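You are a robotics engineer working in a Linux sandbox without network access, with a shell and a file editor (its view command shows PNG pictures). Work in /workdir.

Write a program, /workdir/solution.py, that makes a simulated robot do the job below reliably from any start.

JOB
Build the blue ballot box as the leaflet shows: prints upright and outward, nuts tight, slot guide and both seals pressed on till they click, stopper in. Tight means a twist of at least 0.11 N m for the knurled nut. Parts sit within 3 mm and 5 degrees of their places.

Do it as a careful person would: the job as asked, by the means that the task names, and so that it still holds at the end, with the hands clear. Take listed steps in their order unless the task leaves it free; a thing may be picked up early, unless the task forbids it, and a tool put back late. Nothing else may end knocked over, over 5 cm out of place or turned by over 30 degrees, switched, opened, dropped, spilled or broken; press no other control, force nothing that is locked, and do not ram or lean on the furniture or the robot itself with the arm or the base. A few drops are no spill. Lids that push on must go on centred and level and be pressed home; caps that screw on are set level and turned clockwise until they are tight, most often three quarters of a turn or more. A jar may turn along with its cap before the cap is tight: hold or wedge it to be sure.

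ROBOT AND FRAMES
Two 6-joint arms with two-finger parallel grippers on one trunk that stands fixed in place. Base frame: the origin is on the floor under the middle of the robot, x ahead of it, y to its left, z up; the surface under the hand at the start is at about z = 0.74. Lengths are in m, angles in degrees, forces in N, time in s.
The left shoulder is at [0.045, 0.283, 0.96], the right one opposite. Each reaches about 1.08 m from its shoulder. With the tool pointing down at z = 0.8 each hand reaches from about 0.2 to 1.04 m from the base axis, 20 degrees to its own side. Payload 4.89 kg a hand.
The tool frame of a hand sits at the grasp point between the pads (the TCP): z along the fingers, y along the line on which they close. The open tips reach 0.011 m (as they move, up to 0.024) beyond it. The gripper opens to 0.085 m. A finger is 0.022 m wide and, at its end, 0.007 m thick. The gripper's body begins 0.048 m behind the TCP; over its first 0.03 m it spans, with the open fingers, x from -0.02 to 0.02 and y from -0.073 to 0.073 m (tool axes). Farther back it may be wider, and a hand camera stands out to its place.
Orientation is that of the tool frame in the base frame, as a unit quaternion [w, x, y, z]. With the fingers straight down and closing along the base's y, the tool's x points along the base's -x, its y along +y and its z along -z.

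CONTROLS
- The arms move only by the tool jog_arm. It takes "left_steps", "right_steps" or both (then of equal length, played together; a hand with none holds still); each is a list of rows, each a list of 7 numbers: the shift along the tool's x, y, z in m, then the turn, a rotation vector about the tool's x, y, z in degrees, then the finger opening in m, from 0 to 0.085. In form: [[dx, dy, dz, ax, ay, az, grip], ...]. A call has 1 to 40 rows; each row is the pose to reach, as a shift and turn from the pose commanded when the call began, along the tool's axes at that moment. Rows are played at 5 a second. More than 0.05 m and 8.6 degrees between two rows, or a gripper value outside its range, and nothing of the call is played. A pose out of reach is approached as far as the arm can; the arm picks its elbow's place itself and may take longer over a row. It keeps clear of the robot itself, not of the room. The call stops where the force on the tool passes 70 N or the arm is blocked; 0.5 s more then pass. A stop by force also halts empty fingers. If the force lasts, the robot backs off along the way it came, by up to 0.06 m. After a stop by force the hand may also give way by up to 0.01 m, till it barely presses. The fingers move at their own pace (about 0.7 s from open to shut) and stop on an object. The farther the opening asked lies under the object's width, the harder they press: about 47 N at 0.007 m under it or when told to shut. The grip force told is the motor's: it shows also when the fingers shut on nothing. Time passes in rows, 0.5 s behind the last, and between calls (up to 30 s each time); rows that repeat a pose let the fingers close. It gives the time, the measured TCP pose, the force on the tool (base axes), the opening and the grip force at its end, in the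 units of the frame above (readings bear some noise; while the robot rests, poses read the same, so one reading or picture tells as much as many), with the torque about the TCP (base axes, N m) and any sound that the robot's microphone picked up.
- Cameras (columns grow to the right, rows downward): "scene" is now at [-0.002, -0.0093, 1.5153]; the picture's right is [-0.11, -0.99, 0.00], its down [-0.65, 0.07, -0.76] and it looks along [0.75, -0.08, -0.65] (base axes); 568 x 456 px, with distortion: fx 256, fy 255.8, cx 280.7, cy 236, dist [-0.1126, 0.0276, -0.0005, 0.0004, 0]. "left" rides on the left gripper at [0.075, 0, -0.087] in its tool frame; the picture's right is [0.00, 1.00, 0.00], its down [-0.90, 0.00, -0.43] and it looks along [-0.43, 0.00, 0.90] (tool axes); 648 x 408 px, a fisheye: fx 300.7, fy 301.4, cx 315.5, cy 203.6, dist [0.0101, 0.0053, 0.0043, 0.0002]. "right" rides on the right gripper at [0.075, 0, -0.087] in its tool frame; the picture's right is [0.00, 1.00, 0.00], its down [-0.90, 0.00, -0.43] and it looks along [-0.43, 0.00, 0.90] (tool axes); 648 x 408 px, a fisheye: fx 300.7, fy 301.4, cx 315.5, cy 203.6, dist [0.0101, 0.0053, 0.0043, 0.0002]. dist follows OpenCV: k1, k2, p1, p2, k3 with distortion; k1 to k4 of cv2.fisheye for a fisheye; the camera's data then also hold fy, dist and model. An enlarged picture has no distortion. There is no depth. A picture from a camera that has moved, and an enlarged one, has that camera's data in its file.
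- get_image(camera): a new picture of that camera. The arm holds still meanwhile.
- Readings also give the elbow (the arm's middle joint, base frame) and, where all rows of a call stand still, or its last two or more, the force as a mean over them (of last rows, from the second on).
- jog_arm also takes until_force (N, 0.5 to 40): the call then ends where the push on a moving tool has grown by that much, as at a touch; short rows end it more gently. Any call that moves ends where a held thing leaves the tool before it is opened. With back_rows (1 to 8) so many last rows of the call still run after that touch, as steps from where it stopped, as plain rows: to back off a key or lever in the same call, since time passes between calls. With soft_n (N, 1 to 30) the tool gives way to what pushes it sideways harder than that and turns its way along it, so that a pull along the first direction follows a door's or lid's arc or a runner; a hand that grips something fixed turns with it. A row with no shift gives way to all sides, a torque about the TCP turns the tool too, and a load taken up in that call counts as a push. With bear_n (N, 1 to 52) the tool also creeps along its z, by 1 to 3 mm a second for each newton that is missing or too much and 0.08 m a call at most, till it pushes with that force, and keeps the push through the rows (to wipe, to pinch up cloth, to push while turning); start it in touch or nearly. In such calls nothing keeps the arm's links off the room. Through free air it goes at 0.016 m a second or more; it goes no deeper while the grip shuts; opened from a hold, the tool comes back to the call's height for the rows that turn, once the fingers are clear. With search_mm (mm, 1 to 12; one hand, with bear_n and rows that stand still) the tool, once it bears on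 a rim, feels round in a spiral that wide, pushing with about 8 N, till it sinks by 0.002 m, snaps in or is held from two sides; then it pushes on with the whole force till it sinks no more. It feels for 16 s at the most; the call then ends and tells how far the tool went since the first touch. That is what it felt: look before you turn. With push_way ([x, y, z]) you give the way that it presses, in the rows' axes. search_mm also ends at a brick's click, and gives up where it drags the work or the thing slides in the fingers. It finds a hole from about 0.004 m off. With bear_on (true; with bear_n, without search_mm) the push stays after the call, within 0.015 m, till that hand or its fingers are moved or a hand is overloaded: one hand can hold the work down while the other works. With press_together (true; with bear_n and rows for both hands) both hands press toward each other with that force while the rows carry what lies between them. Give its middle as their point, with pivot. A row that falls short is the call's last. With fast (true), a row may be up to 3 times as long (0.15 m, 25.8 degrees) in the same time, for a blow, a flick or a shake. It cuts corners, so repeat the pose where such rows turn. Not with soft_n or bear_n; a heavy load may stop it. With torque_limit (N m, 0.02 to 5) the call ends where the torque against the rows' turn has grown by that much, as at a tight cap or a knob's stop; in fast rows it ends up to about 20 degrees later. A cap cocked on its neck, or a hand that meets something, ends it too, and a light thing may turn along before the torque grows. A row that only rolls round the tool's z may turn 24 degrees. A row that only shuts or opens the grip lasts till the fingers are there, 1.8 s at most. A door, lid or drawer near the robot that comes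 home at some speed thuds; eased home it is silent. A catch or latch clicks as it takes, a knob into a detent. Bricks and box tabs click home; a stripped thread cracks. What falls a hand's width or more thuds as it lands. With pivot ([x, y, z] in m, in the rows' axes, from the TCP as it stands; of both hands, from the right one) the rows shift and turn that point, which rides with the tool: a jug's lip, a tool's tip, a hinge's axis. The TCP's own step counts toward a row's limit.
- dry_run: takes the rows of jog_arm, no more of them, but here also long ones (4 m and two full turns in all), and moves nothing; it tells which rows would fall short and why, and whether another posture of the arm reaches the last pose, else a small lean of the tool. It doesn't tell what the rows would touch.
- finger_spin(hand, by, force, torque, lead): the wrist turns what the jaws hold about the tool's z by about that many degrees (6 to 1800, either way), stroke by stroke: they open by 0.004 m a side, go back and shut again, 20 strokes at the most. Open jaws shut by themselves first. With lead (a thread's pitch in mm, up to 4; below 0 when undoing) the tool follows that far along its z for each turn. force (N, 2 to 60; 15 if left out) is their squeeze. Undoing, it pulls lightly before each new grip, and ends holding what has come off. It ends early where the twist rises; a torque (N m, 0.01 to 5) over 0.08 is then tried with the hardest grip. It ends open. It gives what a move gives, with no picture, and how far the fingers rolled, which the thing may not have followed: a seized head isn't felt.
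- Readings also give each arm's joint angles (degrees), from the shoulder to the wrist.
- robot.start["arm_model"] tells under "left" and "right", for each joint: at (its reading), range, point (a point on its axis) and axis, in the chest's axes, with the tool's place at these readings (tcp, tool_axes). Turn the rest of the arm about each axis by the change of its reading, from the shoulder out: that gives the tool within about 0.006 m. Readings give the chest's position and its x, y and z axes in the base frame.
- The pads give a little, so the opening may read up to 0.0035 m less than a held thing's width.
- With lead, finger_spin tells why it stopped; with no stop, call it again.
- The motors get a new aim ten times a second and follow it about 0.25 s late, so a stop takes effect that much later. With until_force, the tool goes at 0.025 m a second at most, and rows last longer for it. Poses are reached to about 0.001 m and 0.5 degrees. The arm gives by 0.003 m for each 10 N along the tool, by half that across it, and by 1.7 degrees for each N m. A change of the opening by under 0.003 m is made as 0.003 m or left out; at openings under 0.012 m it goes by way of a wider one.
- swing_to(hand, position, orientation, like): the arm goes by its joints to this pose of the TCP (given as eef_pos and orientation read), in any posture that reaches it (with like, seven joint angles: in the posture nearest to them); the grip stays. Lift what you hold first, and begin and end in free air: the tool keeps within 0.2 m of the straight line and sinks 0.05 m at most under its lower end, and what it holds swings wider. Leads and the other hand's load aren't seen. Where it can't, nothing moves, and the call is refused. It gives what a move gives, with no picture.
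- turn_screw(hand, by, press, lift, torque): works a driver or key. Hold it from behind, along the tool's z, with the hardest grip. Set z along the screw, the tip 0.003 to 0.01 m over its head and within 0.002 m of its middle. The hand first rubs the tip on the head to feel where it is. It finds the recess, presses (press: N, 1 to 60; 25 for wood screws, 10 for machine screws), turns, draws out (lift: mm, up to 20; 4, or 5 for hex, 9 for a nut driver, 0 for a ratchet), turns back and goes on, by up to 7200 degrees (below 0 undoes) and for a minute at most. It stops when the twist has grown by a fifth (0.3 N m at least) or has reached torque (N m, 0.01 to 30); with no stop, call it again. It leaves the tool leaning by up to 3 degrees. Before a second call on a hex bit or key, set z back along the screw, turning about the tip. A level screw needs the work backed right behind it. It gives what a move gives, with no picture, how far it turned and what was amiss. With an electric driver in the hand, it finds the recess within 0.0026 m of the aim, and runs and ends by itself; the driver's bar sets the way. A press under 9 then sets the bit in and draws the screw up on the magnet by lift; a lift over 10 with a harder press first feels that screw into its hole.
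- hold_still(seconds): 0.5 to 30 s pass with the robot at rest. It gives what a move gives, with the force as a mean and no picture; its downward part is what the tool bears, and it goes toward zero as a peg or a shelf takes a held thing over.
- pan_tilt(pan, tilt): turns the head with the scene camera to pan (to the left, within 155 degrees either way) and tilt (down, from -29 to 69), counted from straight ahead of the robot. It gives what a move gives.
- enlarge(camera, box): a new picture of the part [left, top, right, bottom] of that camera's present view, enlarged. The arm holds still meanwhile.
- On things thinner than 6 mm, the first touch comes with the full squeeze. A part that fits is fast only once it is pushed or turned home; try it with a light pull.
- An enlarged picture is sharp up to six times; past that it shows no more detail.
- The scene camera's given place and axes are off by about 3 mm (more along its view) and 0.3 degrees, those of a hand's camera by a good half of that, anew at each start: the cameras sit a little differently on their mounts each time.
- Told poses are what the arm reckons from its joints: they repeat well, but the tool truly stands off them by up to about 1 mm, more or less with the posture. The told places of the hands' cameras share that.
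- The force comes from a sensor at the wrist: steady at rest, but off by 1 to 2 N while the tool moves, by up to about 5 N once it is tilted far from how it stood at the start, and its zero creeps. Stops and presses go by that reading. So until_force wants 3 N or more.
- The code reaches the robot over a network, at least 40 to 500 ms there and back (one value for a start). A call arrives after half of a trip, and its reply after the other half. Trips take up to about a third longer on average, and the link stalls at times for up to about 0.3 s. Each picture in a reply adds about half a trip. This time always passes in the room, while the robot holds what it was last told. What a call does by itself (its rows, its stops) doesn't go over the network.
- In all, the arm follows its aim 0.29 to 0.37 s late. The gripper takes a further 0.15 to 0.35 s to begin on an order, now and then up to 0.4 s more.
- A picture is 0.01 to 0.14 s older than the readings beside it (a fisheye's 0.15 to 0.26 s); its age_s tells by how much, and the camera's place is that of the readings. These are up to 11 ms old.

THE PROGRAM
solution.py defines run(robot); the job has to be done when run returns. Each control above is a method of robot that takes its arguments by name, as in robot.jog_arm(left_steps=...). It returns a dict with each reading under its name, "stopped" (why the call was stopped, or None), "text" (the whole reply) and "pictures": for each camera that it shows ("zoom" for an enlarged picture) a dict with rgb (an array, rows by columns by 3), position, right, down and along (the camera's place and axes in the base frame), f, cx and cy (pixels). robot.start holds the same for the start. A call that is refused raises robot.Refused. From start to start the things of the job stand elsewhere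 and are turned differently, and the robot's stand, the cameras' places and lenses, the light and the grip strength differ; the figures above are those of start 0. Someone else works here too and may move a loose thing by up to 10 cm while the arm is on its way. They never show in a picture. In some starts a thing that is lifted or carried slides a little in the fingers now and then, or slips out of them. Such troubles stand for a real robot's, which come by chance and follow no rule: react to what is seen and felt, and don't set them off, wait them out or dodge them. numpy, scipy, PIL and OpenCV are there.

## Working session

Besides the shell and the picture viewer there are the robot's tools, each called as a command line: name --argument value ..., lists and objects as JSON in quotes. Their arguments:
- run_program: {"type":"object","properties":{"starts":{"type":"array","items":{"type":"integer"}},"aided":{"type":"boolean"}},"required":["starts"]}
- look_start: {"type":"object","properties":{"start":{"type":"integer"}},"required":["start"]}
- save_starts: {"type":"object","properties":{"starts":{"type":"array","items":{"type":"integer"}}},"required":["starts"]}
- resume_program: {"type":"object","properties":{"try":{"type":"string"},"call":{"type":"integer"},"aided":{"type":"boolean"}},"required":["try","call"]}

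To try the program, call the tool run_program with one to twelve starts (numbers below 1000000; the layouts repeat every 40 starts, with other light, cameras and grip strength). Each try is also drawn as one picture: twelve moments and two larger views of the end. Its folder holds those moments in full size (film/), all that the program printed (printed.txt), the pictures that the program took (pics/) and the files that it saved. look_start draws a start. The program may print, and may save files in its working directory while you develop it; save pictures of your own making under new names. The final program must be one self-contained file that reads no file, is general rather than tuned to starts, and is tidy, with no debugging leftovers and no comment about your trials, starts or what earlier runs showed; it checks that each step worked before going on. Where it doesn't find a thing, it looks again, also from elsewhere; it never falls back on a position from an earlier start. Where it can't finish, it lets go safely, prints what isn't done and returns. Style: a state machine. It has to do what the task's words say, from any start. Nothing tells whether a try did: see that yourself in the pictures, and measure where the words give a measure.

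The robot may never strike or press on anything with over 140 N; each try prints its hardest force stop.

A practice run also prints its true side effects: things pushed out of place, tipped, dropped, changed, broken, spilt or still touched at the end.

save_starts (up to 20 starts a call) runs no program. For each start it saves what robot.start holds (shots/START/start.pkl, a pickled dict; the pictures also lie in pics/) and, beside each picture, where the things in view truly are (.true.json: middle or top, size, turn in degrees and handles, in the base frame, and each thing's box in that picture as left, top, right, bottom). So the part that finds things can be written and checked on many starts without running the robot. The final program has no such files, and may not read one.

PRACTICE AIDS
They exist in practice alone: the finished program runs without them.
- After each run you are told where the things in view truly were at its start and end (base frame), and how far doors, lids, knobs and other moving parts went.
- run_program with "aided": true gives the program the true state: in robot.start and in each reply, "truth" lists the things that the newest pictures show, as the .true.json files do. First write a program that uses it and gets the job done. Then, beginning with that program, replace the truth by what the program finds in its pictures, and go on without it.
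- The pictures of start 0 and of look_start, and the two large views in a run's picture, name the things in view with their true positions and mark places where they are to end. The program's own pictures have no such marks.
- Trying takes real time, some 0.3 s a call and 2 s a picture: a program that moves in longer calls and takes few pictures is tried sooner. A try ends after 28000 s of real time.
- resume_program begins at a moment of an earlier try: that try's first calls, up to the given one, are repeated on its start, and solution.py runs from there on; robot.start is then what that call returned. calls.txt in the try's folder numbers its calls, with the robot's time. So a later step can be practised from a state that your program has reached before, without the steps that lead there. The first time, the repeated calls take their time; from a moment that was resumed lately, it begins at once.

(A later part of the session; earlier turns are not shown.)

```bash
cd /workdir; cat dev/p1_geom.py dev/p2_shapes.py dev/p3_vision.py
```

```text
"""Builds the blue ballot box with two arms and their hand cameras.

The right hand fits every part. The left hand fetches the panels and passes them over.
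Parts are found by colour or shape, then measured by fitting their edges in enlarged pictures.
Poses are 4 x 4 matrices in the base frame; lengths are in m, angles in degrees.
"""
import collections
import copy
import enum
import functools
import itertools

import cv2
import numpy as np
from scipy.spatial import ConvexHull
from scipy.spatial.transform import Rotation

# ---------------------------------------------------------------- poses

MM = 0.001
TABLE = 0.74
UP = np.array([0.0, 0.0, 1.0])


def at(x=0.0, y=0.0, z=0.0):
    T = np.eye(4)
    T[:3, 3] = x, y, z
    return T


def turned(rotvec):
    T = np.eye(4)
    T[:3, :3] = cv2.Rodrigues(np.radians(np.asarray(rotvec, float)))[0]
    return T


def rx(angle):
    return turned([angle, 0, 0])


def ry(angle):
    return turned([0, angle, 0])


def rz(angle):
    return turned([0, 0, angle])


def inv(T):
    out = np.eye(4)
    out[:3, :3] = T[:3, :3].T
    out[:3, 3] = -T[:3, :3].T @ T[:3, 3]
    return out


def apply(T, points):
    return np.asarray(points, float) @ T[:3, :3].T + T[:3, 3]


def norm(v):
    return np.linalg.norm(v, axis=-1)


def unit(v):
    return v / np.maximum(norm(v), 1e-12)[..., None]


def rotvec_of(T):
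    return Rotation.from_matrix(T[:3, :3]).as_rotvec(degrees=True)


def nudge(step):
    """The pose made of a shift (first three numbers) and a rotation vector (last three)."""
    return at(*step[:3]) @ turned(step[3:])


def site(x=0.0, y=0.0, z=0.0, turn=0.0):
    """A pose from a place in mm and a turn about z."""
    return at(x * MM, y * MM, z * MM) @ rz(turn)


def yaw_of(T):
    return np.degrees(np.arctan2(T[1, 0], T[0, 0]))


def lean_of(T):
    return np.degrees(np.arccos(np.clip(T[2, 2], -1, 1)))


def levelled(T, z):
    """The pose set upright at that height."""
    return at(*T[:2, 3], z) @ rz(yaw_of(T))


def angle_between(A, B):
    return norm(rotvec_of(inv(A) @ B))


def apart(A, B):
    return norm(A[:3, 3] - B[:3, 3])


def wrap(angle, period=360.0):
    return (angle + period / 2) % period - period / 2


DOWN = ry(180)


def pointing(yaw, tilt=0.0):
    """A tool that points down, then swung by tilt away from its camera's side."""
    return rz(yaw) @ ry(-tilt) @ DOWN


# ---------------------------------------------------------------- solids

class Solid:
    """A convex body: its faces hide things, and its edges, if sharp, can be measured in pictures."""

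    def __init__(self, points, sharp=True):
        self.points, self.sharp = np.asarray(points, float), sharp
        hull = ConvexHull(self.points)
        normals = hull.equations[:, :3]
        edges = [(*np.delete(hull.simplices[i], k), i, j)
                 for i, near in enumerate(hull.neighbors) for k, j in enumerate(near)
                 if j > i and normals[i] @ normals[j] < 1 - 1e-7]
        a, b, i, j = np.array(edges).T
        self.a, self.b, self.n1, self.n2 = self.points[a], self.points[b], normals[i], normals[j]
        self.planes = np.unique(np.round(hull.equations, 7), axis=0)
        self.low, self.high = self.points.min(0), self.points.max(0)

    def edges(self, eye):
        """The ends of the outline's edges and the sharp creases seen from eye."""
        f1 = ((eye - self.a) * self.n1).sum(1) > 0
        f2 = ((eye - self.a) * self.n2).sum(1) > 0
        seen = (f1 != f2) | (f1 & f2 & ((self.n1 * self.n2).sum(1) < 0.8))
        return self.a[seen], self.b[seen]

    def hides(self, points, eye, grow):
        """Which sight lines from points to eye pass through the body grown by that much."""
        start = points @ self.planes[:, :3].T + self.planes[:, 3] - grow
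        end = self.planes[:, :3] @ eye + self.planes[:, 3] - grow
        rise = end - start
        cross = -start / np.where(np.abs(rise) < 1e-12, 1e-12, rise)
        enter = np.where(rise < 0, cross, 0).max(1).clip(0)
        leave = np.where(rise >= 0, cross, 1).min(1).clip(None, 1)
        return enter < leave


def block(x, y, z, sharp=True):
    """A box from ranges in mm; a single number means plus and minus that."""
    spans = [s if isinstance(s, tuple) else (-s, s) for s in (x, y, z)]
    return Solid(np.array(list(itertools.product(*spans))) * MM, sharp)


def circle(radius, z, x=0.0, y=0.0, sides=32):
    a = np.linspace(0, 2 * np.pi, sides + 1)
    return np.stack([x + radius * np.cos(a), y + radius * np.sin(a), np.full_like(a, z)], 1) * MM


def lathe(profile, x=0.0, y=0.0, sides=32):
    """A round body from (radius, height) pairs in mm."""
    return Solid(np.vstack([circle(r, z, x, y, sides)[1:] for r, z in profile]))


def rectangle(x, y, z):
    (x0, x1), (y0, y1) = [s if isinstance(s, tuple) else (-s, s) for s in (x, y)]
    return np.array([[x0, y0, z], [x1, y0, z], [x1, y1, z], [x0, y1, z], [x0, y0, z]]) * MM


class Shape:
    """A part's model: solids, and further lines that show on it, such as the rims of holes."""

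    def __init__(self, solids, lines=(), bulk=None):
        self.solids, self.lines = list(solids), list(lines)
        self.points = np.vstack([s.points for s in self.solids] + self.lines)
        self.low, self.high = self.points.min(0), self.points.max(0)
        self.middle = (self.low + self.high) / 2
        self.corners = np.array(list(itertools.product(*zip(self.low, self.high))))
        bulk = bulk or self.solids
        self.middles = np.array([(s.low + s.high) / 2 for s in bulk])
        self.halves = np.array([(s.high - s.low) / 2 for s in bulk])

    def moved(self, T):
        return Shape([Solid(apply(T, s.points), s.sharp) for s in self.solids], [apply(T, line) for line in self.lines])

    def boxes(self, pose):
        """Its bulk as rows of middle, half sizes and axes."""
        axes = np.tile(pose[:3, :3].T.ravel(), (len(self.middles), 1))
        return np.hstack([apply(pose, self.middles), self.halves, axes])


def extents(boxes):
    """How far boxes reach from their middles along the base frame's axes."""
    return np.abs(boxes[:, 6:].reshape(-1, 3, 3) * boxes[:, 3:6, None]).sum(1)


def clearance(first, second):
    """The gap between two sets of boxes, capped at 5 cm; negative where they overlap."""
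    if not len(first) or not len(second):
        return 0.05
    spread = np.abs(first[:, None, :3] - second[None, :, :3]) - extents(first)[:, None] - extents(second)[None]
    i, j = np.nonzero(spread.max(2) < 0.05)
    if not len(i):
        return 0.05
    a, b = first[i], second[j]
    A, B = a[:, 6:].reshape(-1, 3, 3), b[:, 6:].reshape(-1, 3, 3)
    crosses = np.cross(A[:, :, None], B[:, None]).reshape(-1, 9, 3)
    crosses = np.where(norm(crosses)[..., None] > 1e-3, unit(crosses), A[:, :1])
    axes = np.concatenate([A, B, crosses], 1)
    gaps = (np.abs(axes @ (b[:, :3] - a[:, :3])[..., None])
            - np.abs(axes @ A.transpose(0, 2, 1)) @ a[:, 3:6, None]
            - np.abs(axes @ B.transpose(0, 2, 1)) @ b[:, 3:6, None])
    return float(min(0.05, gaps.max(1).min()))


# ---------------------------------------------------------------- the parts, in mm from their feet

FLOOR, RIM, POST_HIGH, PANEL_HIGH, PLATE, SLOT_Y = 10.0, 16.0, 110.0, 109.0, 4.0, -32.0
SIGNS = [(1, 1), (-1, 1), (-1, -1), (1, -1)]
CORNERS = [(90 * i, 65 * j) for i, j in SIGNS]
ROD_TIPS = [152.4, 137.5, 152.4, 137.5]


def rod(corner, foot):
    tip = ROD_TIPS[corner]
    return lathe([(2.5, foot), (2.5, tip - 1.4), (1.5, tip)], *CORNERS[corner], sides=16)


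def post_block(i, j):
    rings = [(2.15, 11, 0), (2.15, 11, POST_HIGH - 2), (3.35, 10, POST_HIGH)]
    return Solid(np.vstack([rectangle((a * i, b * i), (a * j, b * j), z) for a, b, z in rings]))


def panel(half):
    rim = [(half - 2.6, 0), (half, 2.6), (half, PANEL_HIGH - 2.6), (half - 2.6, PANEL_HIGH)]
    return Shape([Solid(np.array([(i * x, y, z) for x, z in rim for i in (-1, 1) for y in (-1.5, 1.5)]) * MM)])


def handle():
    bar = apply(at(0, 14 * MM, 34.8 * MM) @ ry(90), lathe([(4.5, -32), (4.5, 32)], sides=16).points)
    return [Solid(bar)] + [lathe([(4.5, PLATE), (4.5, 30)], x, 14, sides=16) for x in (-40, 40)]


RODS = [rod(k, RIM) for k in range(4)]
WALLS = [wall for s in (-1, 1) for wall in (block((101.7 * s, 105.6 * s), 80.6, (0, RIM)),
                                            block(105.6, (76.7 * s, 80.6 * s), (0, RIM)))]
BASE = Shape([block(105.6, 80.6, (0, RIM))] + RODS, [rectangle(101.7, 76.7, RIM)],
             [block(105.6, 80.6, (0, FLOOR))] + WALLS + RODS)
FINISHED = Shape([block(111, 86, (0, 162))])
POST = Shape([post_block(i, j) for i, j in SIGNS] + [lathe([(6, 0), (6, POST_HIGH)])],
             [circle(3, 0), circle(3, POST_HIGH)], [block(11, 11, (0, POST_HIGH))])
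WINDOW, PRINTED = panel(58), panel(83)
TOP = Shape([block(105.5, 80.5, (0, PLATE))] + handle(),
            [circle(3.15, PLATE, x, y) for x, y in CORNERS] + [rectangle(51.2, (SLOT_Y - 8, SLOT_Y + 8), PLATE)],
            [block(105.5, 80.5, (0, PLATE)), block(45, (9, 19), (PLATE, 39.5))])
NUT = Shape([lathe([(9.75, 4.45), (9.75, 13.3), (9.05, 14.05)]), lathe([(7.05, 0), (7.05, 4.45)])],
            [circle(3.2, 0), circle(2.85, 14.05)])
KNURLED = Shape(NUT.solids, NUT.lines + list(np.stack([circle(9.8, z, sides=16)[1:] for z in (5.2, 13)], 1)))
SEAL = Shape([lathe([(8, 0), (8, 15.05), (6, 17.1)])], [circle(2.9, 0)])
GUIDE = Shape([block(55, 14, (7, 19)), block(50.3, 7.4, (0, 7))], [rectangle(45, 4, 19)])
STOPPER = Shape([block(50, 9, (10, 13.2)), block(16.8, 5.8, (13.2, 28), sharp=False), block(44.2, 3.5, (0, 10))])
HOLDER = Shape([block(110, 30, (0, 10))] + [block((x - 3, x + 3), 3, (10, 42), sharp=False) for x in (-84, -28, 28, 84)])
RACK = Shape([block(75, 75, (0, 8)), block((30, 50), 75, (8, 29)), block((-50, -30), 75, (8, 29))])
STAND = Shape([block(55, 20, (0, 5)), block(54, 12, (5, 17))], [rectangle(46, 4.3, 17)])


def finger_tip(gap):
    """How far the tips reach beyond the grasp point at that opening."""
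    return -0.0323 + np.sqrt(0.05715 ** 2 - (gap / 2 - 0.005) ** 2)


def pad_outlines(gap):
    """The edges of both pads that stand out against the table in the hand's own picture."""
    y, z = gap / 2 / MM, finger_tip(gap) / MM
    ends = [[(-10.7, y, z - 34), (-10.7, y, z - 4)], [(-7, y, z), (7, y, z)],
            [(11.3, y + 1, z - 1.15), (11.3, y + 5.5, z - 1.15)], [(11.3, y + 6.4, z - 4), (11.3, y + 6.4, z - 11)]]
    return [np.array(line) * [MM, s * MM, MM] for line in ends for s in (-1, 1)]


@functools.lru_cache(None)
def hand_at(opening):
    """The hand at that opening in mm; its first four boxes are the fingers."""
    y, z = opening / 2, finger_tip(opening * MM) / MM
    pairs = [(11, y, y + 6.5, z - 38, z), (8, y + 6, y + 14, z - 43, z - 4.5),
             (16, y + 1, y + 33, z - 58, z - 41), (20, 4 + y / 2, max(67, y + 33), -95, z - 56)]
    seen = [block(x, (s * inner, s * outer), (back, front)) for x, inner, outer, back, front in pairs for s in (-1, 1)]
    seen += [block(20, 42, (-100, -47))]
    behind = [block(38, 38, (-290, -100)), block((30, 98), 17, (-118, -80)), block((-56, -30), 17, (-120, -82))]
    return Shape(seen, bulk=seen + behind)


def hand_shape(gap):
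    return hand_at(round(gap / MM))


# ---------------------------------------------------------------- pictures

def camera_of(picture):
    T = at(*picture["position"])
    axes = np.stack([picture[k] for k in ("right", "down", "along")], 1)
    T[:3, :3] = Rotation.from_matrix(axes).as_matrix()
    return T


class View:
    """An enlarged picture, with the camera's pose and what may hide things in it."""

    def __init__(self, picture, camera):
        self.rgb = picture["rgb"].astype(np.float32)
        self.smooth = cv2.GaussianBlur(self.rgb, (0, 0), 0.8)
        self.f = picture["f"]
        self.centre = np.array([picture["cx"], picture["cy"]])
        self.size = np.array(self.rgb.shape[1::-1])
        self.camera = camera
        self.screens, self.fields = [], {}
        self.heeded = np.ones(self.rgb.shape[:2], np.float32)
        grain = (self.rgb - self.smooth)[::3, ::3]
        self.faint = max(0.9, 0.6 * float(np.median(norm(grain))))

    @property
    def eye(self):
        return self.camera[:3, 3]

    def project(self, points):
        local = (points - self.eye) @ self.camera[:3, :3]
        return local[..., :2] / np.maximum(local[..., 2:], 1e-3) * self.f + self.centre

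    def inside(self, uv, border=0):
        return ((uv >= border) & (uv <= self.size - 1 - border)).all(-1)

    def on_level(self, uv, z):
        """Where the sight lines through these pixels meet the height z."""
        flat = (np.asarray(uv, float) - self.centre) / self.f
        rays = np.concatenate([flat, np.ones_like(flat[..., :1])], -1) @ self.camera[:3, :3].T
        return self.eye + rays * (z - self.eye[2]) / rays[..., 2:]

    def pixel(self, point):
        """The size of a pixel at that point."""
        return float((point - self.eye) @ self.camera[:3, 2]) / self.f

    def edge_field(self, blur):
        """Strength and direction of the edges, as a doubled angle, spread over blur pixels."""
        if 0 not in self.fields:
            gx = cv2.Sobel(self.smooth, cv2.CV_32F, 1, 0) / 8
            gy = cv2.Sobel(self.smooth, cv2.CV_32F, 0, 1) / 8
            xx, yy, xy = (gx * gx).sum(2), (gy * gy).sum(2), (gx * gy).sum(2)
            self.fields[0] = np.dstack([xx - yy, 2 * xy]) / (xx + yy + (3 * self.faint) ** 2)[..., None]
        blur = max(1, round(blur))
        if blur not in self.fields:
            self.fields[blur] = cv2.GaussianBlur(self.fields[0], (0, 0), blur)
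        return self.fields[blur]

    def silhouette(self, solids, pose):
        drawn = np.zeros(self.rgb.shape[:2], np.uint8)
        for solid in solids:
            uv = self.project(apply(pose, solid.points)).clip(-3e4, 3e4)
            cv2.fillConvexPoly(drawn, cv2.convexHull(np.int32(uv.round())), 1)
        return drawn

    def unexplained(self, slabs, bodies, edge):
        """Where the picture shows neither the table's edge, nor the rims of these slabs, nor these bodies."""
        v, u = np.indices(self.rgb.shape[:2])
        known = np.uint8(np.abs(self.on_level(np.dstack([u, v]), TABLE)[..., 0] - edge) < 4 * MM)
        layers = [(*item, True) for item in slabs] + [(*item, False) for item in bodies + self.screens]
        for shape, pose, slab in sorted(layers, key=lambda layer: apply(layer[1], layer[0].points)[:, 2].max()):
            known[self.silhouette(shape.solids, pose) > 0] = not slab
            if slab:
                u, v = np.int32(self.project(apply(pose, outline(self, shape, pose, (), 2.0)[0]))).T
                known[v, u] = 1
        return cv2.distanceTransform(1 - known, cv2.DIST_L2, 3) > 5

    def only(self, heeded):
        """A copy that is blind to edges outside this mask."""
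        blank = copy.copy(self)
        blank.heeded = np.float32(heeded)
        blank.screens, blank.fields = [], {0: self.edge_field(1) * blank.heeded[..., None]}
        return blank


def hidden(points, eye, screens, grow=0.0):
    """Which points are hidden from the eye by these pairs of shape and pose."""
    out = np.zeros(len(points), bool)
    for shape, pose in screens:
        local = apply(inv(pose), points), apply(inv(pose), eye)
        for solid in shape.solids:
            out |= solid.hides(*local, grow)
    return out


def sample(image, uv):
    """The image's values at pixel places given as rows by columns by 2."""
    uv = uv.astype(np.float32)
    return cv2.remap(image, uv[..., 0], uv[..., 1], cv2.INTER_LINEAR)


def outline(view, shape, pose, screens, spacing=5.0):
    """Points and directions along the shape's visible edges, in its own frame."""
    eye = apply(inv(pose), view.eye)
    pieces = [s.edges(eye) for s in shape.solids if s.sharp] + [(line[:-1], line[1:]) for line in shape.lines]
    a, b = (np.vstack(p) for p in zip(*pieces))
    length = norm(view.project(apply(pose, a)) - view.project(apply(pose, b))).clip(0, 3000)
    ends = np.cumsum(length)
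    marks = np.arange(spacing / 2, ends[-1], spacing)
    k = np.searchsorted(ends, marks)
    points = b[k] - (b - a)[k] * ((ends[k] - marks) / length[k])[:, None]
    ways = unit(b - a)[k]
    keep = view.inside(view.project(apply(pose, points)), 4)
    points, ways = points[keep], ways[keep]
    placed = apply(pose, points)
    keep = ~hidden(placed, view.eye, [(shape, pose)], -0.05 * MM)
    keep &= ~hidden(placed, view.eye, view.screens + list(screens), 0.7 * MM)
    return points[keep], ways[keep]


def across(view, pose, points, ways):
    """Pixel places of edge points, and the directions across the edges there."""
    uv = view.project(apply(pose, points))
    along = unit(view.project(apply(pose, points + ways * 1e-4)) - uv)
    return uv, along[:, ::-1] * [1, -1]


def edge_offsets(view, uv, normals, reach):
    """How far along each normal the likeliest edge lies; nan where there is none."""
    steps = np.arange(-np.ceil(reach) - 2, np.ceil(reach) + 2.1, 0.5)
    line = uv[:, None] + normals[:, None] * steps[:, None]
    side = (normals[:, ::-1] * [1, -1])[:, None]
    profile = sum(sample(view.smooth, line + side * k) for k in (-2, -1, 0, 1, 2)) / 5
    slope = norm(profile[:, 4:] - profile[:, :-4]) / 2
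    slope[~view.inside(line[:, 2:-2], 3) | (sample(view.heeded, line[:, 2:-2]) < 0.5)] = 0
    before, here, after = slope[:, :-2], slope[:, 1:-1], slope[:, 2:]
    steps = steps[3:-3]
    peak = (here >= before) & (here > after) & (here > view.faint) & (before * after > 0)
    merit = peak * np.sqrt(here) * np.exp(-(steps / reach) ** 2)
    rows, k = np.arange(len(uv)), merit.argmax(1)
    bend = (before - 2 * here + after)[rows, k]
    fine = 0.25 * (before - after)[rows, k] / np.minimum(bend, -1e-6)
    return np.where(peak[rows, k], steps[k] + fine, np.nan)


def refine(views, shape, pose, spread, screens=(), reach=6.0, prior=None):
    """Fits the shape's pose to the edges; also gives the share of its edges that were seen.

    spread tells how far the pose may be from the prior, along and about the shape's axes.
    """
    prior = pose if prior is None else prior
    spread = np.asarray(spread, float)
    probes = np.array([nudge(s) for s in np.diag([1e-5] * 3 + [5e-3] * 3)])
    share, expected = 0.0, sum(len(outline(view, shape, prior, screens)[0]) for view in views)
    for span in (reach, reach, 0.7 * reach, 0.5 * reach, 2.5, 2.0, 2.0):
        span = max(span, 2.0)
        found, total = [], 0
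        for view in views:
            points, ways = outline(view, shape, pose, screens)
            if len(points):
                uv, normals = across(view, pose, points, ways)
                offset = edge_offsets(view, uv, normals, span)
                ok = np.isfinite(offset)
                found.append((view, points[ok], normals[ok], uv[ok] + normals[ok] * offset[ok, None]))
                total += len(points)
        if sum(len(f[1]) for f in found) < 8:
            return pose, 0.0

        def misses(T):
            return np.concatenate([((v.project(apply(T, p)) - goal) * n).sum(1) for v, p, n, goal in found])

        for _ in range(3):
            miss = misses(pose)
            slope = np.stack([(misses(pose @ P) - miss) for P in probes], 1) / ([1e-5] * 3 + [5e-3] * 3)
            weight = 1 / (1 + (miss / (0.3 * span)) ** 2) ** 2 * min(1.0, 150 / len(miss))
            off = inv(prior) @ pose
            drift = np.concatenate([off[:3, 3], rotvec_of(off)]) / spread
            J = slope * spread
            step = np.linalg.solve(J.T @ (J * weight[:, None]) + np.eye(6), -J.T @ (weight * miss) - drift)
            pose = pose @ nudge(step * spread)
        share = float((np.abs(misses(pose)) < 1.0).sum()) / max(total, 0.8 * expected, 30)
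    return pose, share


def rank(view, shape, poses, screens, blur, count=250):
    """Scores poses that are much like the middle one by how well the edges follow the shape at so many points."""
    points, ways = outline(view, shape, poses[len(poses) // 2], screens)
    if not len(points):
        return np.zeros(len(poses))
    pick = np.linspace(0, len(points) - 1, min(len(points), count)).astype(int)
    points, ways = points[pick], ways[pick]
    turn, shift = poses[:, :3, :3].transpose(0, 2, 1), poses[:, None, :3, 3]
    uv = view.project(points @ turn + shift)
    u, v = np.moveaxis(unit(view.project((points + ways * 1e-4) @ turn + shift) - uv), -1, 0)
    field = sample(view.edge_field(blur), uv)
    return (field[..., 0] * (v * v - u * u) - field[..., 1] * 2 * u * v).mean(1)


def likeliest(view, shape, pose, spread, screens, tries):
    """The best places on a grid within twice the spread of that pose, and its pitch in pixels."""
    points = outline(view, shape, pose, screens)[0]
    if not len(points):
        return [], 0.0
    uv = view.project(apply(pose, points))
    travel = np.array([np.percentile(norm(view.project(apply(pose @ nudge(2 * s), points)) - uv), 80)
                       for s in np.diag(spread)])
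    pitch = 2.5
    while np.prod(2 * np.round(travel / pitch) + 1) > 5000:
        pitch *= 1.1
    counts = np.round(travel / pitch).astype(int)
    cells = np.array(list(itertools.product(*[range(-n, n + 1) for n in counts])))
    steps = cells * 2 * spread / np.maximum(counts, 1)
    poses = np.tile(np.eye(4), (len(steps), 1, 1))
    poses[:, :3, :3] = Rotation.from_rotvec(steps[:, 3:], degrees=True).as_matrix()
    poses[:, :3, 3] = steps[:, :3]
    poses = pose @ poses
    score = rank(view, shape, poses, screens, pitch / 2)
    best = []
    while len(best) < tries and np.isfinite(score.max()):
        best.append(poses[score.argmax()])
        score[np.abs(cells - cells[score.argmax()]).max(1) < 2] = -np.inf
    return best, pitch


def locate(views, shape, pose, spread, screens=(), tries=4):
    """Searches for the shape within twice the spread of that pose, and fits it."""
    spread = np.asarray(spread, float)
    best = pose, 0.0
    for free in (np.ones(6), [1, 1, 0, 0, 0, 0], [1, 0, 1, 0, 0, 0]):
        starts, pitch = likeliest(views[0], shape, best[0], spread * free, screens, tries)
        fits = [refine(views, shape, T, spread, screens, 1.2 * pitch, pose) for T in starts]
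        best, tries = max([best] + fits, key=lambda fit: fit[1]), 1
    return best
```

```bash
cd /workdir; cat dev/p4_find.py
```

```text
# ---------------------------------------------------------------- finding things

MAP_CORNER, MAP_SIZE = np.array([0.54, -0.85]), (580, 1250)
TINTS = {"blue": ((-2.0, 0.45), (-0.1, 3.0)), "yellow": ((-0.15, -4.0), (0.35, -0.52)),
         "red": ((0.42, -0.35), (3.0, 0.6)), "wood": ((0.1, -0.52), (0.42, -0.12)),
         "teal": ((-0.8, 0.0), (-0.13, 0.42)), "table": ((-0.08, -0.08), (0.08, 0.08))}
RESTING = np.array([2 * MM, 2 * MM, 0.4 * MM, 0.15, 0.15, 1.5])
RACK_SLOTS = [at(0, y * MM, 8 * MM) for y in (-54, -18, 18, 54)]
RACK_PANELS = ["window", "window", "printed", "printed"]
SHAPES = {"base": BASE, "post": POST, "window": WINDOW, "printed": PRINTED, "top": TOP, "nut": NUT, "seal": SEAL,
          "guide": GUIDE, "stopper": STOPPER, "holder": HOLDER, "rack": RACK, "stand": STAND}


def from_above(view, image, height):
    """The image as a map of the level that high over the table, at 1 mm a pixel."""
    middle = view.on_level(view.centre, TABLE + height)
    square = middle + 0.05 * np.array([(i, j, 0) for i, j in SIGNS])
    cells = (square[:, :2] - MAP_CORNER) / MM
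    warp = cv2.getPerspectiveTransform(np.float32(view.project(square)), np.float32(cells))
    return cv2.warpPerspective(np.float32(image), warp, MAP_SIZE)


def tinted(view, name):
    """Where the picture has that tint against the table's, and where it is bright enough to tell."""
    logs = np.log(view.smooth + 2)
    ratios, light = logs[..., ::2] - logs[..., 1:2], view.smooth.max(2)
    plain = (norm(ratios - [0.11, -0.18]) < 0.15) & (light > 60)
    if not plain.any():
        return plain, plain
    ratios -= np.median(ratios[plain], 0)
    clear = light > (0.42 if name == "red" else 0.3) * np.median(light[plain])
    return clear & (ratios > TINTS[name][0]).all(2) & (ratios < TINTS[name][1]).all(2), clear


def table_edge(views):
    """How far ahead the table begins."""
    votes = sum(from_above(view, np.dstack([tinted(view, "table")[0], view.rgb[..., 0] >= 0]), 0.0) for view in views)
    plain, seen = votes.sum(0).T
    return MAP_CORNER[0] + np.argmax(plain > 0.5 * seen + 1) * MM


def patches(views, name, height, lengths, widths):
    """Table poses, x along their length, of the patches that have that tint and size (mm)."""
    votes = sum(from_above(view, np.dstack(tinted(view, name)), height) for view in views)
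    mask = cv2.morphologyEx(np.uint8(votes[..., 0] > 0.4 * votes[..., 1] + 0.05), cv2.MORPH_OPEN, np.ones((3, 3)))
    poses = []
    for contour in cv2.findContours(mask, cv2.RETR_EXTERNAL, cv2.CHAIN_APPROX_SIMPLE)[0]:
        middle, size, angle = cv2.minAreaRect(contour)
        if lengths[0] < max(size) < lengths[1] and widths[0] < min(size) < widths[1]:
            poses.append(at(*(MAP_CORNER + np.multiply(middle, MM)), TABLE) @ rz(angle + 90 * (size[1] > size[0])))
    return poses


def bores(views, height, screens):
    """Places of small dark holes with a brighter ring all round, that high over the table and not part of a screen."""
    ring, places = cv2.circle(np.zeros((11, 11), np.uint8), (5, 5), 5, 1), []
    for view in views:
        grey = from_above(view, view.smooth.mean(2), height)
        darkness = (cv2.erode(grey, ring) - cv2.blur(grey, (3, 3))) / (cv2.dilate(grey, ring) + 20)
        for cell in np.argwhere((darkness > 0.22) & (darkness == cv2.dilate(darkness, np.ones((15, 15))))):
            place = at(*(MAP_CORNER + cell[::-1] * MM), TABLE)
            hole = apply(place, [[0, 0, height], [0, 0, height - 12 * MM]])
            if not hidden(hole, view.eye, screens).any() and all(apart(place, other) > 2 * MM for other in places):
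                places.append(place)
    return places


def facing(views, shape, pose, count=2):
    """The views that show most of the shape, the best first."""
    def merit(view):
        uv = view.project(apply(pose, shape.corners))
        return view.inside(uv, 10).mean() - 0.3 * norm(uv.mean(0) - view.centre) / view.size[0]
    ranked = sorted(views, key=merit, reverse=True)[:count]
    return ranked[:1] + [view for view in ranked[1:] if merit(view) > 0.6]


def overlap(view, shape, pose, tint):
    """How well the shape's silhouette agrees with the patch of that tint round it, from 0 to 1."""
    drawn = view.silhouette(shape.solids, pose)
    near = cv2.distanceTransform(1 - drawn, cv2.DIST_L2, 3) < 0.012 / view.pixel(pose[:3, 3])
    patch = tinted(view, tint)[0] & near
    return (patch & drawn).sum() / max(1, (patch | drawn).sum())


def best_fit(views, shape, guesses, screens=(), tint=None):
    """The best of the fits from these pairs of pose and spread, with its share."""
    def merit(fit):
        return fit[1] + (3 * overlap(facing(views, shape, fit[0])[0], shape, fit[0], tint) if tint else 0)
    return max((locate(facing(views, shape, pose), shape, pose, spread, screens) for pose, spread in guesses), key=merit)


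def stopper_guesses(T):
    """It may stand on the table or in its stand, or lie on either side."""
    standing = [(T @ at(z=z * MM), RESTING * [1, 1, 1.5, 6, 10, 1]) for z in (1, 7)]
    lying = [(T @ at(z=9 * MM) @ rx(s * 90) @ at(z=-14 * MM), RESTING * [1, 0.4, 5, 20, 10, 0.1]) for s in (-1, 1)]
    return standing + lying


def candidates(kind, views, screens):
    """For each place where such a thing may be, the poses and spreads worth fitting."""
    if kind in ("base", "top"):
        return [[(T @ rz(turn), RESTING) for turn in (0, 180)[:1 + (kind == "top")]]
                for T in patches(views, "blue", 8 * MM, (190, 250), (140, 195))]
    if kind == "guide":
        return [[(T, RESTING)] for T in patches(views, "yellow", 16 * MM, (90, 130), (15, 45))]
    if kind == "stopper":
        return [stopper_guesses(T) for T in patches(views, "red", 16 * MM, (75, 125), (8, 45))]
    if kind == "seal":
        return [[(T, RESTING)] for T in patches(views, "red", 12 * MM, (10, 30), (9, 24))]
    if kind == "stand":
        return [[(T, RESTING * [2, 2, 1, 1, 1, 2])] for T in patches(views, "wood", 10 * MM, (95, 140), (22, 58))]
    if kind == "nut":
        return [[(T, RESTING * [0.5, 0.5, 1, 1, 1, 0.01])] for T in bores(views, 14 * MM, screens)]
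    if kind == "post":
        return [[(T @ at(z=10 * MM), RESTING * [0.5, 0.5, 1, 2, 2, 15])] for T in bores(views, 120 * MM, screens)]
    wide = RESTING * [8, 8, 1, 1, 1, 5]
    by_foot = [[(T @ rz(turn) @ at(y=y * MM), wide) for turn in range(0, 360, 90) for y in (0, 40)]
               for T in patches(views, "wood", 8 * MM, (135, 215), (60, 215))]
    by_windows = [[(T @ rz(turn) @ at(y=36 * MM), wide) for turn in (0, 180)]
                  for view in views for T in patches([view], "teal", 70 * MM, (90, 170), (25, 140))]
    return by_foot + by_windows


FULL_RACK = Shape(RACK.solids + [SHAPES[kind].moved(slot).solids[0] for slot, kind in zip(RACK_SLOTS, RACK_PANELS)])


def find(kind, views, screens, edge):
    """The poses of all such things in the views, each with the share of its edges seen, the best first."""
    shape = FULL_RACK if kind == "rack" else SHAPES[kind]
    places = [guesses for guesses in candidates(kind, views, screens) if guesses[0][0][0, 3] > edge + 6 * MM]
    tint = "red" if kind == "stopper" else None
    fits = sorted((best_fit(views, shape, guesses, screens, tint) for guesses in places), key=lambda fit: -fit[1])
    return [fit for k, fit in enumerate(fits) if all(apart(fit[0], other[0]) > 12 * MM for other in fits[:k])]


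# ---------------------------------------------------------------- finding what has fallen

ROUND = ("nut", "seal")
PANELS = ("window", "printed")
LOOKS = {**SHAPES, "nut": KNURLED}
TINT_OF = {"seal": "red", "stopper": "red", "guide": "yellow"}
LEANING = [rx(90), rx(70), rx(45), rx(15), rx(90) @ rz(90) @ rx(-20)]
ATTITUDES = {"post": [ry(0), ry(90)], "nut": [ry(0), ry(59), ry(90), ry(180)], "seal": [ry(0), ry(90), ry(180)],
             "guide": [rx(0), rx(47), rx(90), rx(180), ry(90)], "stopper": [rx(0), rx(61), rx(102), rx(180)],
             "top": [rx(0), rx(20), rx(45)], "window": LEANING, "printed": LEANING}


def resting(shape, attitude):
    """The pose in which the shape rests in that attitude, with its middle over the origin."""
    return at(*-apply(attitude, shape.middle)[:2], -apply(attitude, shape.points)[:, 2].min()) @ attitude


def spread_of(kind, pose, shift, rise, turn, tilt):
    """A spread along and about a thing's axes, from those in the level and out of it (mm and degrees)."""
    steep = np.abs(pose[2, :3])
    flat = np.sqrt(np.maximum(0, 1 - steep ** 2))
    turns = np.hypot(steep * turn, flat * tilt) * [1, 1, 0.001 if kind in ROUND else 1]
    return np.concatenate([np.hypot(flat * shift, steep * rise) * MM, turns])


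def sweep(views, kind, ground, count):
    """The likeliest poses of such a thing, in each attitude at each of the best few places, and their pitch in pixels."""
    shape, view = LOOKS[kind], views[0]
    size = norm(shape.high - shape.low)
    pitch = np.clip(size / 25, 2 * MM, 7 * MM)
    middle = view.on_level(view.size / 2, TABLE)
    line = np.arange(-0.22, 0.22, pitch)
    places = ground(middle[:2] + np.stack(np.meshgrid(line, line), -1).reshape(-1, 2))
    pixel = view.pixel(middle)
    window = (int(size / pixel),) * 2
    bends = cv2.blur(norm(view.edge_field(1)), window) - norm(cv2.blur(view.edge_field(1), window))
    places = places[np.all([each.inside(each.project(places)) for each in views], 0)]
    places = places[bends[tuple(np.int32(view.project(places))[:, ::-1].T)] > 0.7 * pixel / size]
    if not len(places):
        return [], pitch / pixel
    shifts = np.zeros((len(places) + 1, 4, 4))
    shifts[:, :3, 3] = places = np.insert(places, (len(places) + 1) // 2, places.mean(0), 0)
    tables = []
    for attitude in ATTITUDES[kind]:
        plumb = abs(attitude[2, 2]) > 0.99
        period = 1 if plumb and kind in ROUND else 180 if plumb or kind == "post" else 360
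        poses = [rz(yaw) @ resting(shape, attitude) for yaw in np.arange(0, period, np.degrees(2 * pitch / size))]
        scores = [sum(rank(each, shape, T + shifts, (), pitch / pixel / 2, 70) for each in views) for T in poses]
        tables.append((poses, np.array(scores)))
    best, guesses = np.max([scores.max(0) for _, scores in tables], 0), []
    while len(guesses) < count * len(tables) and best.max() > 0:
        near = norm(places - places[best.argmax()]) < max(0.012, size / 5)
        for poses, scores in tables:
            turn, place = np.unravel_index(np.where(near, scores, -9).argmax(), scores.shape)
            guesses.append(at(*places[place]) @ poses[turn])
        best[near] = 0
    return guesses, pitch / pixel


def evidence(view, kind, pose):
    """How well the edges bear out such a thing there, weighed by the share of the edges near by that it accounts for."""
    shape, pixel = LOOKS[kind], view.pixel(pose[:3, 3])
    length = 5 * len(outline(view, shape, pose, ())[0]) * pixel / norm(shape.high - shape.low)
    away = cv2.distanceTransform(1 - view.silhouette(shape.solids, pose), cv2.DIST_L2, 3)
    edges = norm(view.edge_field(1)) ** 2
    own = edges[away < 2 + MM / pixel].sum() / (edges[away < 8 * MM / pixel].sum() + 1)
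    return own ** 2 * length * (rank(view, shape, pose[None], (), 0.35 * MM / pixel)[0] - 0.15)


def fallen(kind, views, ground, hints):
    """The pose of such a thing, however it lies, and the evidence for it; hints are poses to try besides."""
    shape = SHAPES[kind]

    def fit(pose, reach):
        snug, loose = spread_of(kind, pose, 3, 0.4, 8, 0.15), spread_of(kind, pose, 4, 12, 8, 10)
        seated = refine(views, shape, pose, snug, (), reach)
        propped = refine(views, shape, refine(views[:1], shape, pose, loose, (), 1.5 * reach)[0], loose, (), reach, pose)
        return max(((T, weight * share * np.mean([evidence(view, kind, T) for view in views]))
                    for (T, share), weight in ((seated, 1.0), (propped, 0.85))), key=lambda fit: fit[1])

    guesses, pitch = sweep(views, kind, ground, 4 if len(views) == 1 else 1)
    guesses += [locate(views, shape, T, spread_of(kind, T, 2, 1.5, 10, 1), (), 2)[0] for T in hints]
    best = max((fit(pose, 1.2 * pitch) for pose in guesses), key=lambda fit: fit[1], default=None)
    if best is None:
        return None, 0.0
    twins = [best[0] @ at(*shape.middle) @ turn @ at(*-shape.middle) for turn in (rx(0), rx(180), ry(180))]
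    return max([best] + [fit(pose, 0.6 * pitch) for pose in twins], key=lambda fit: fit[1])
```

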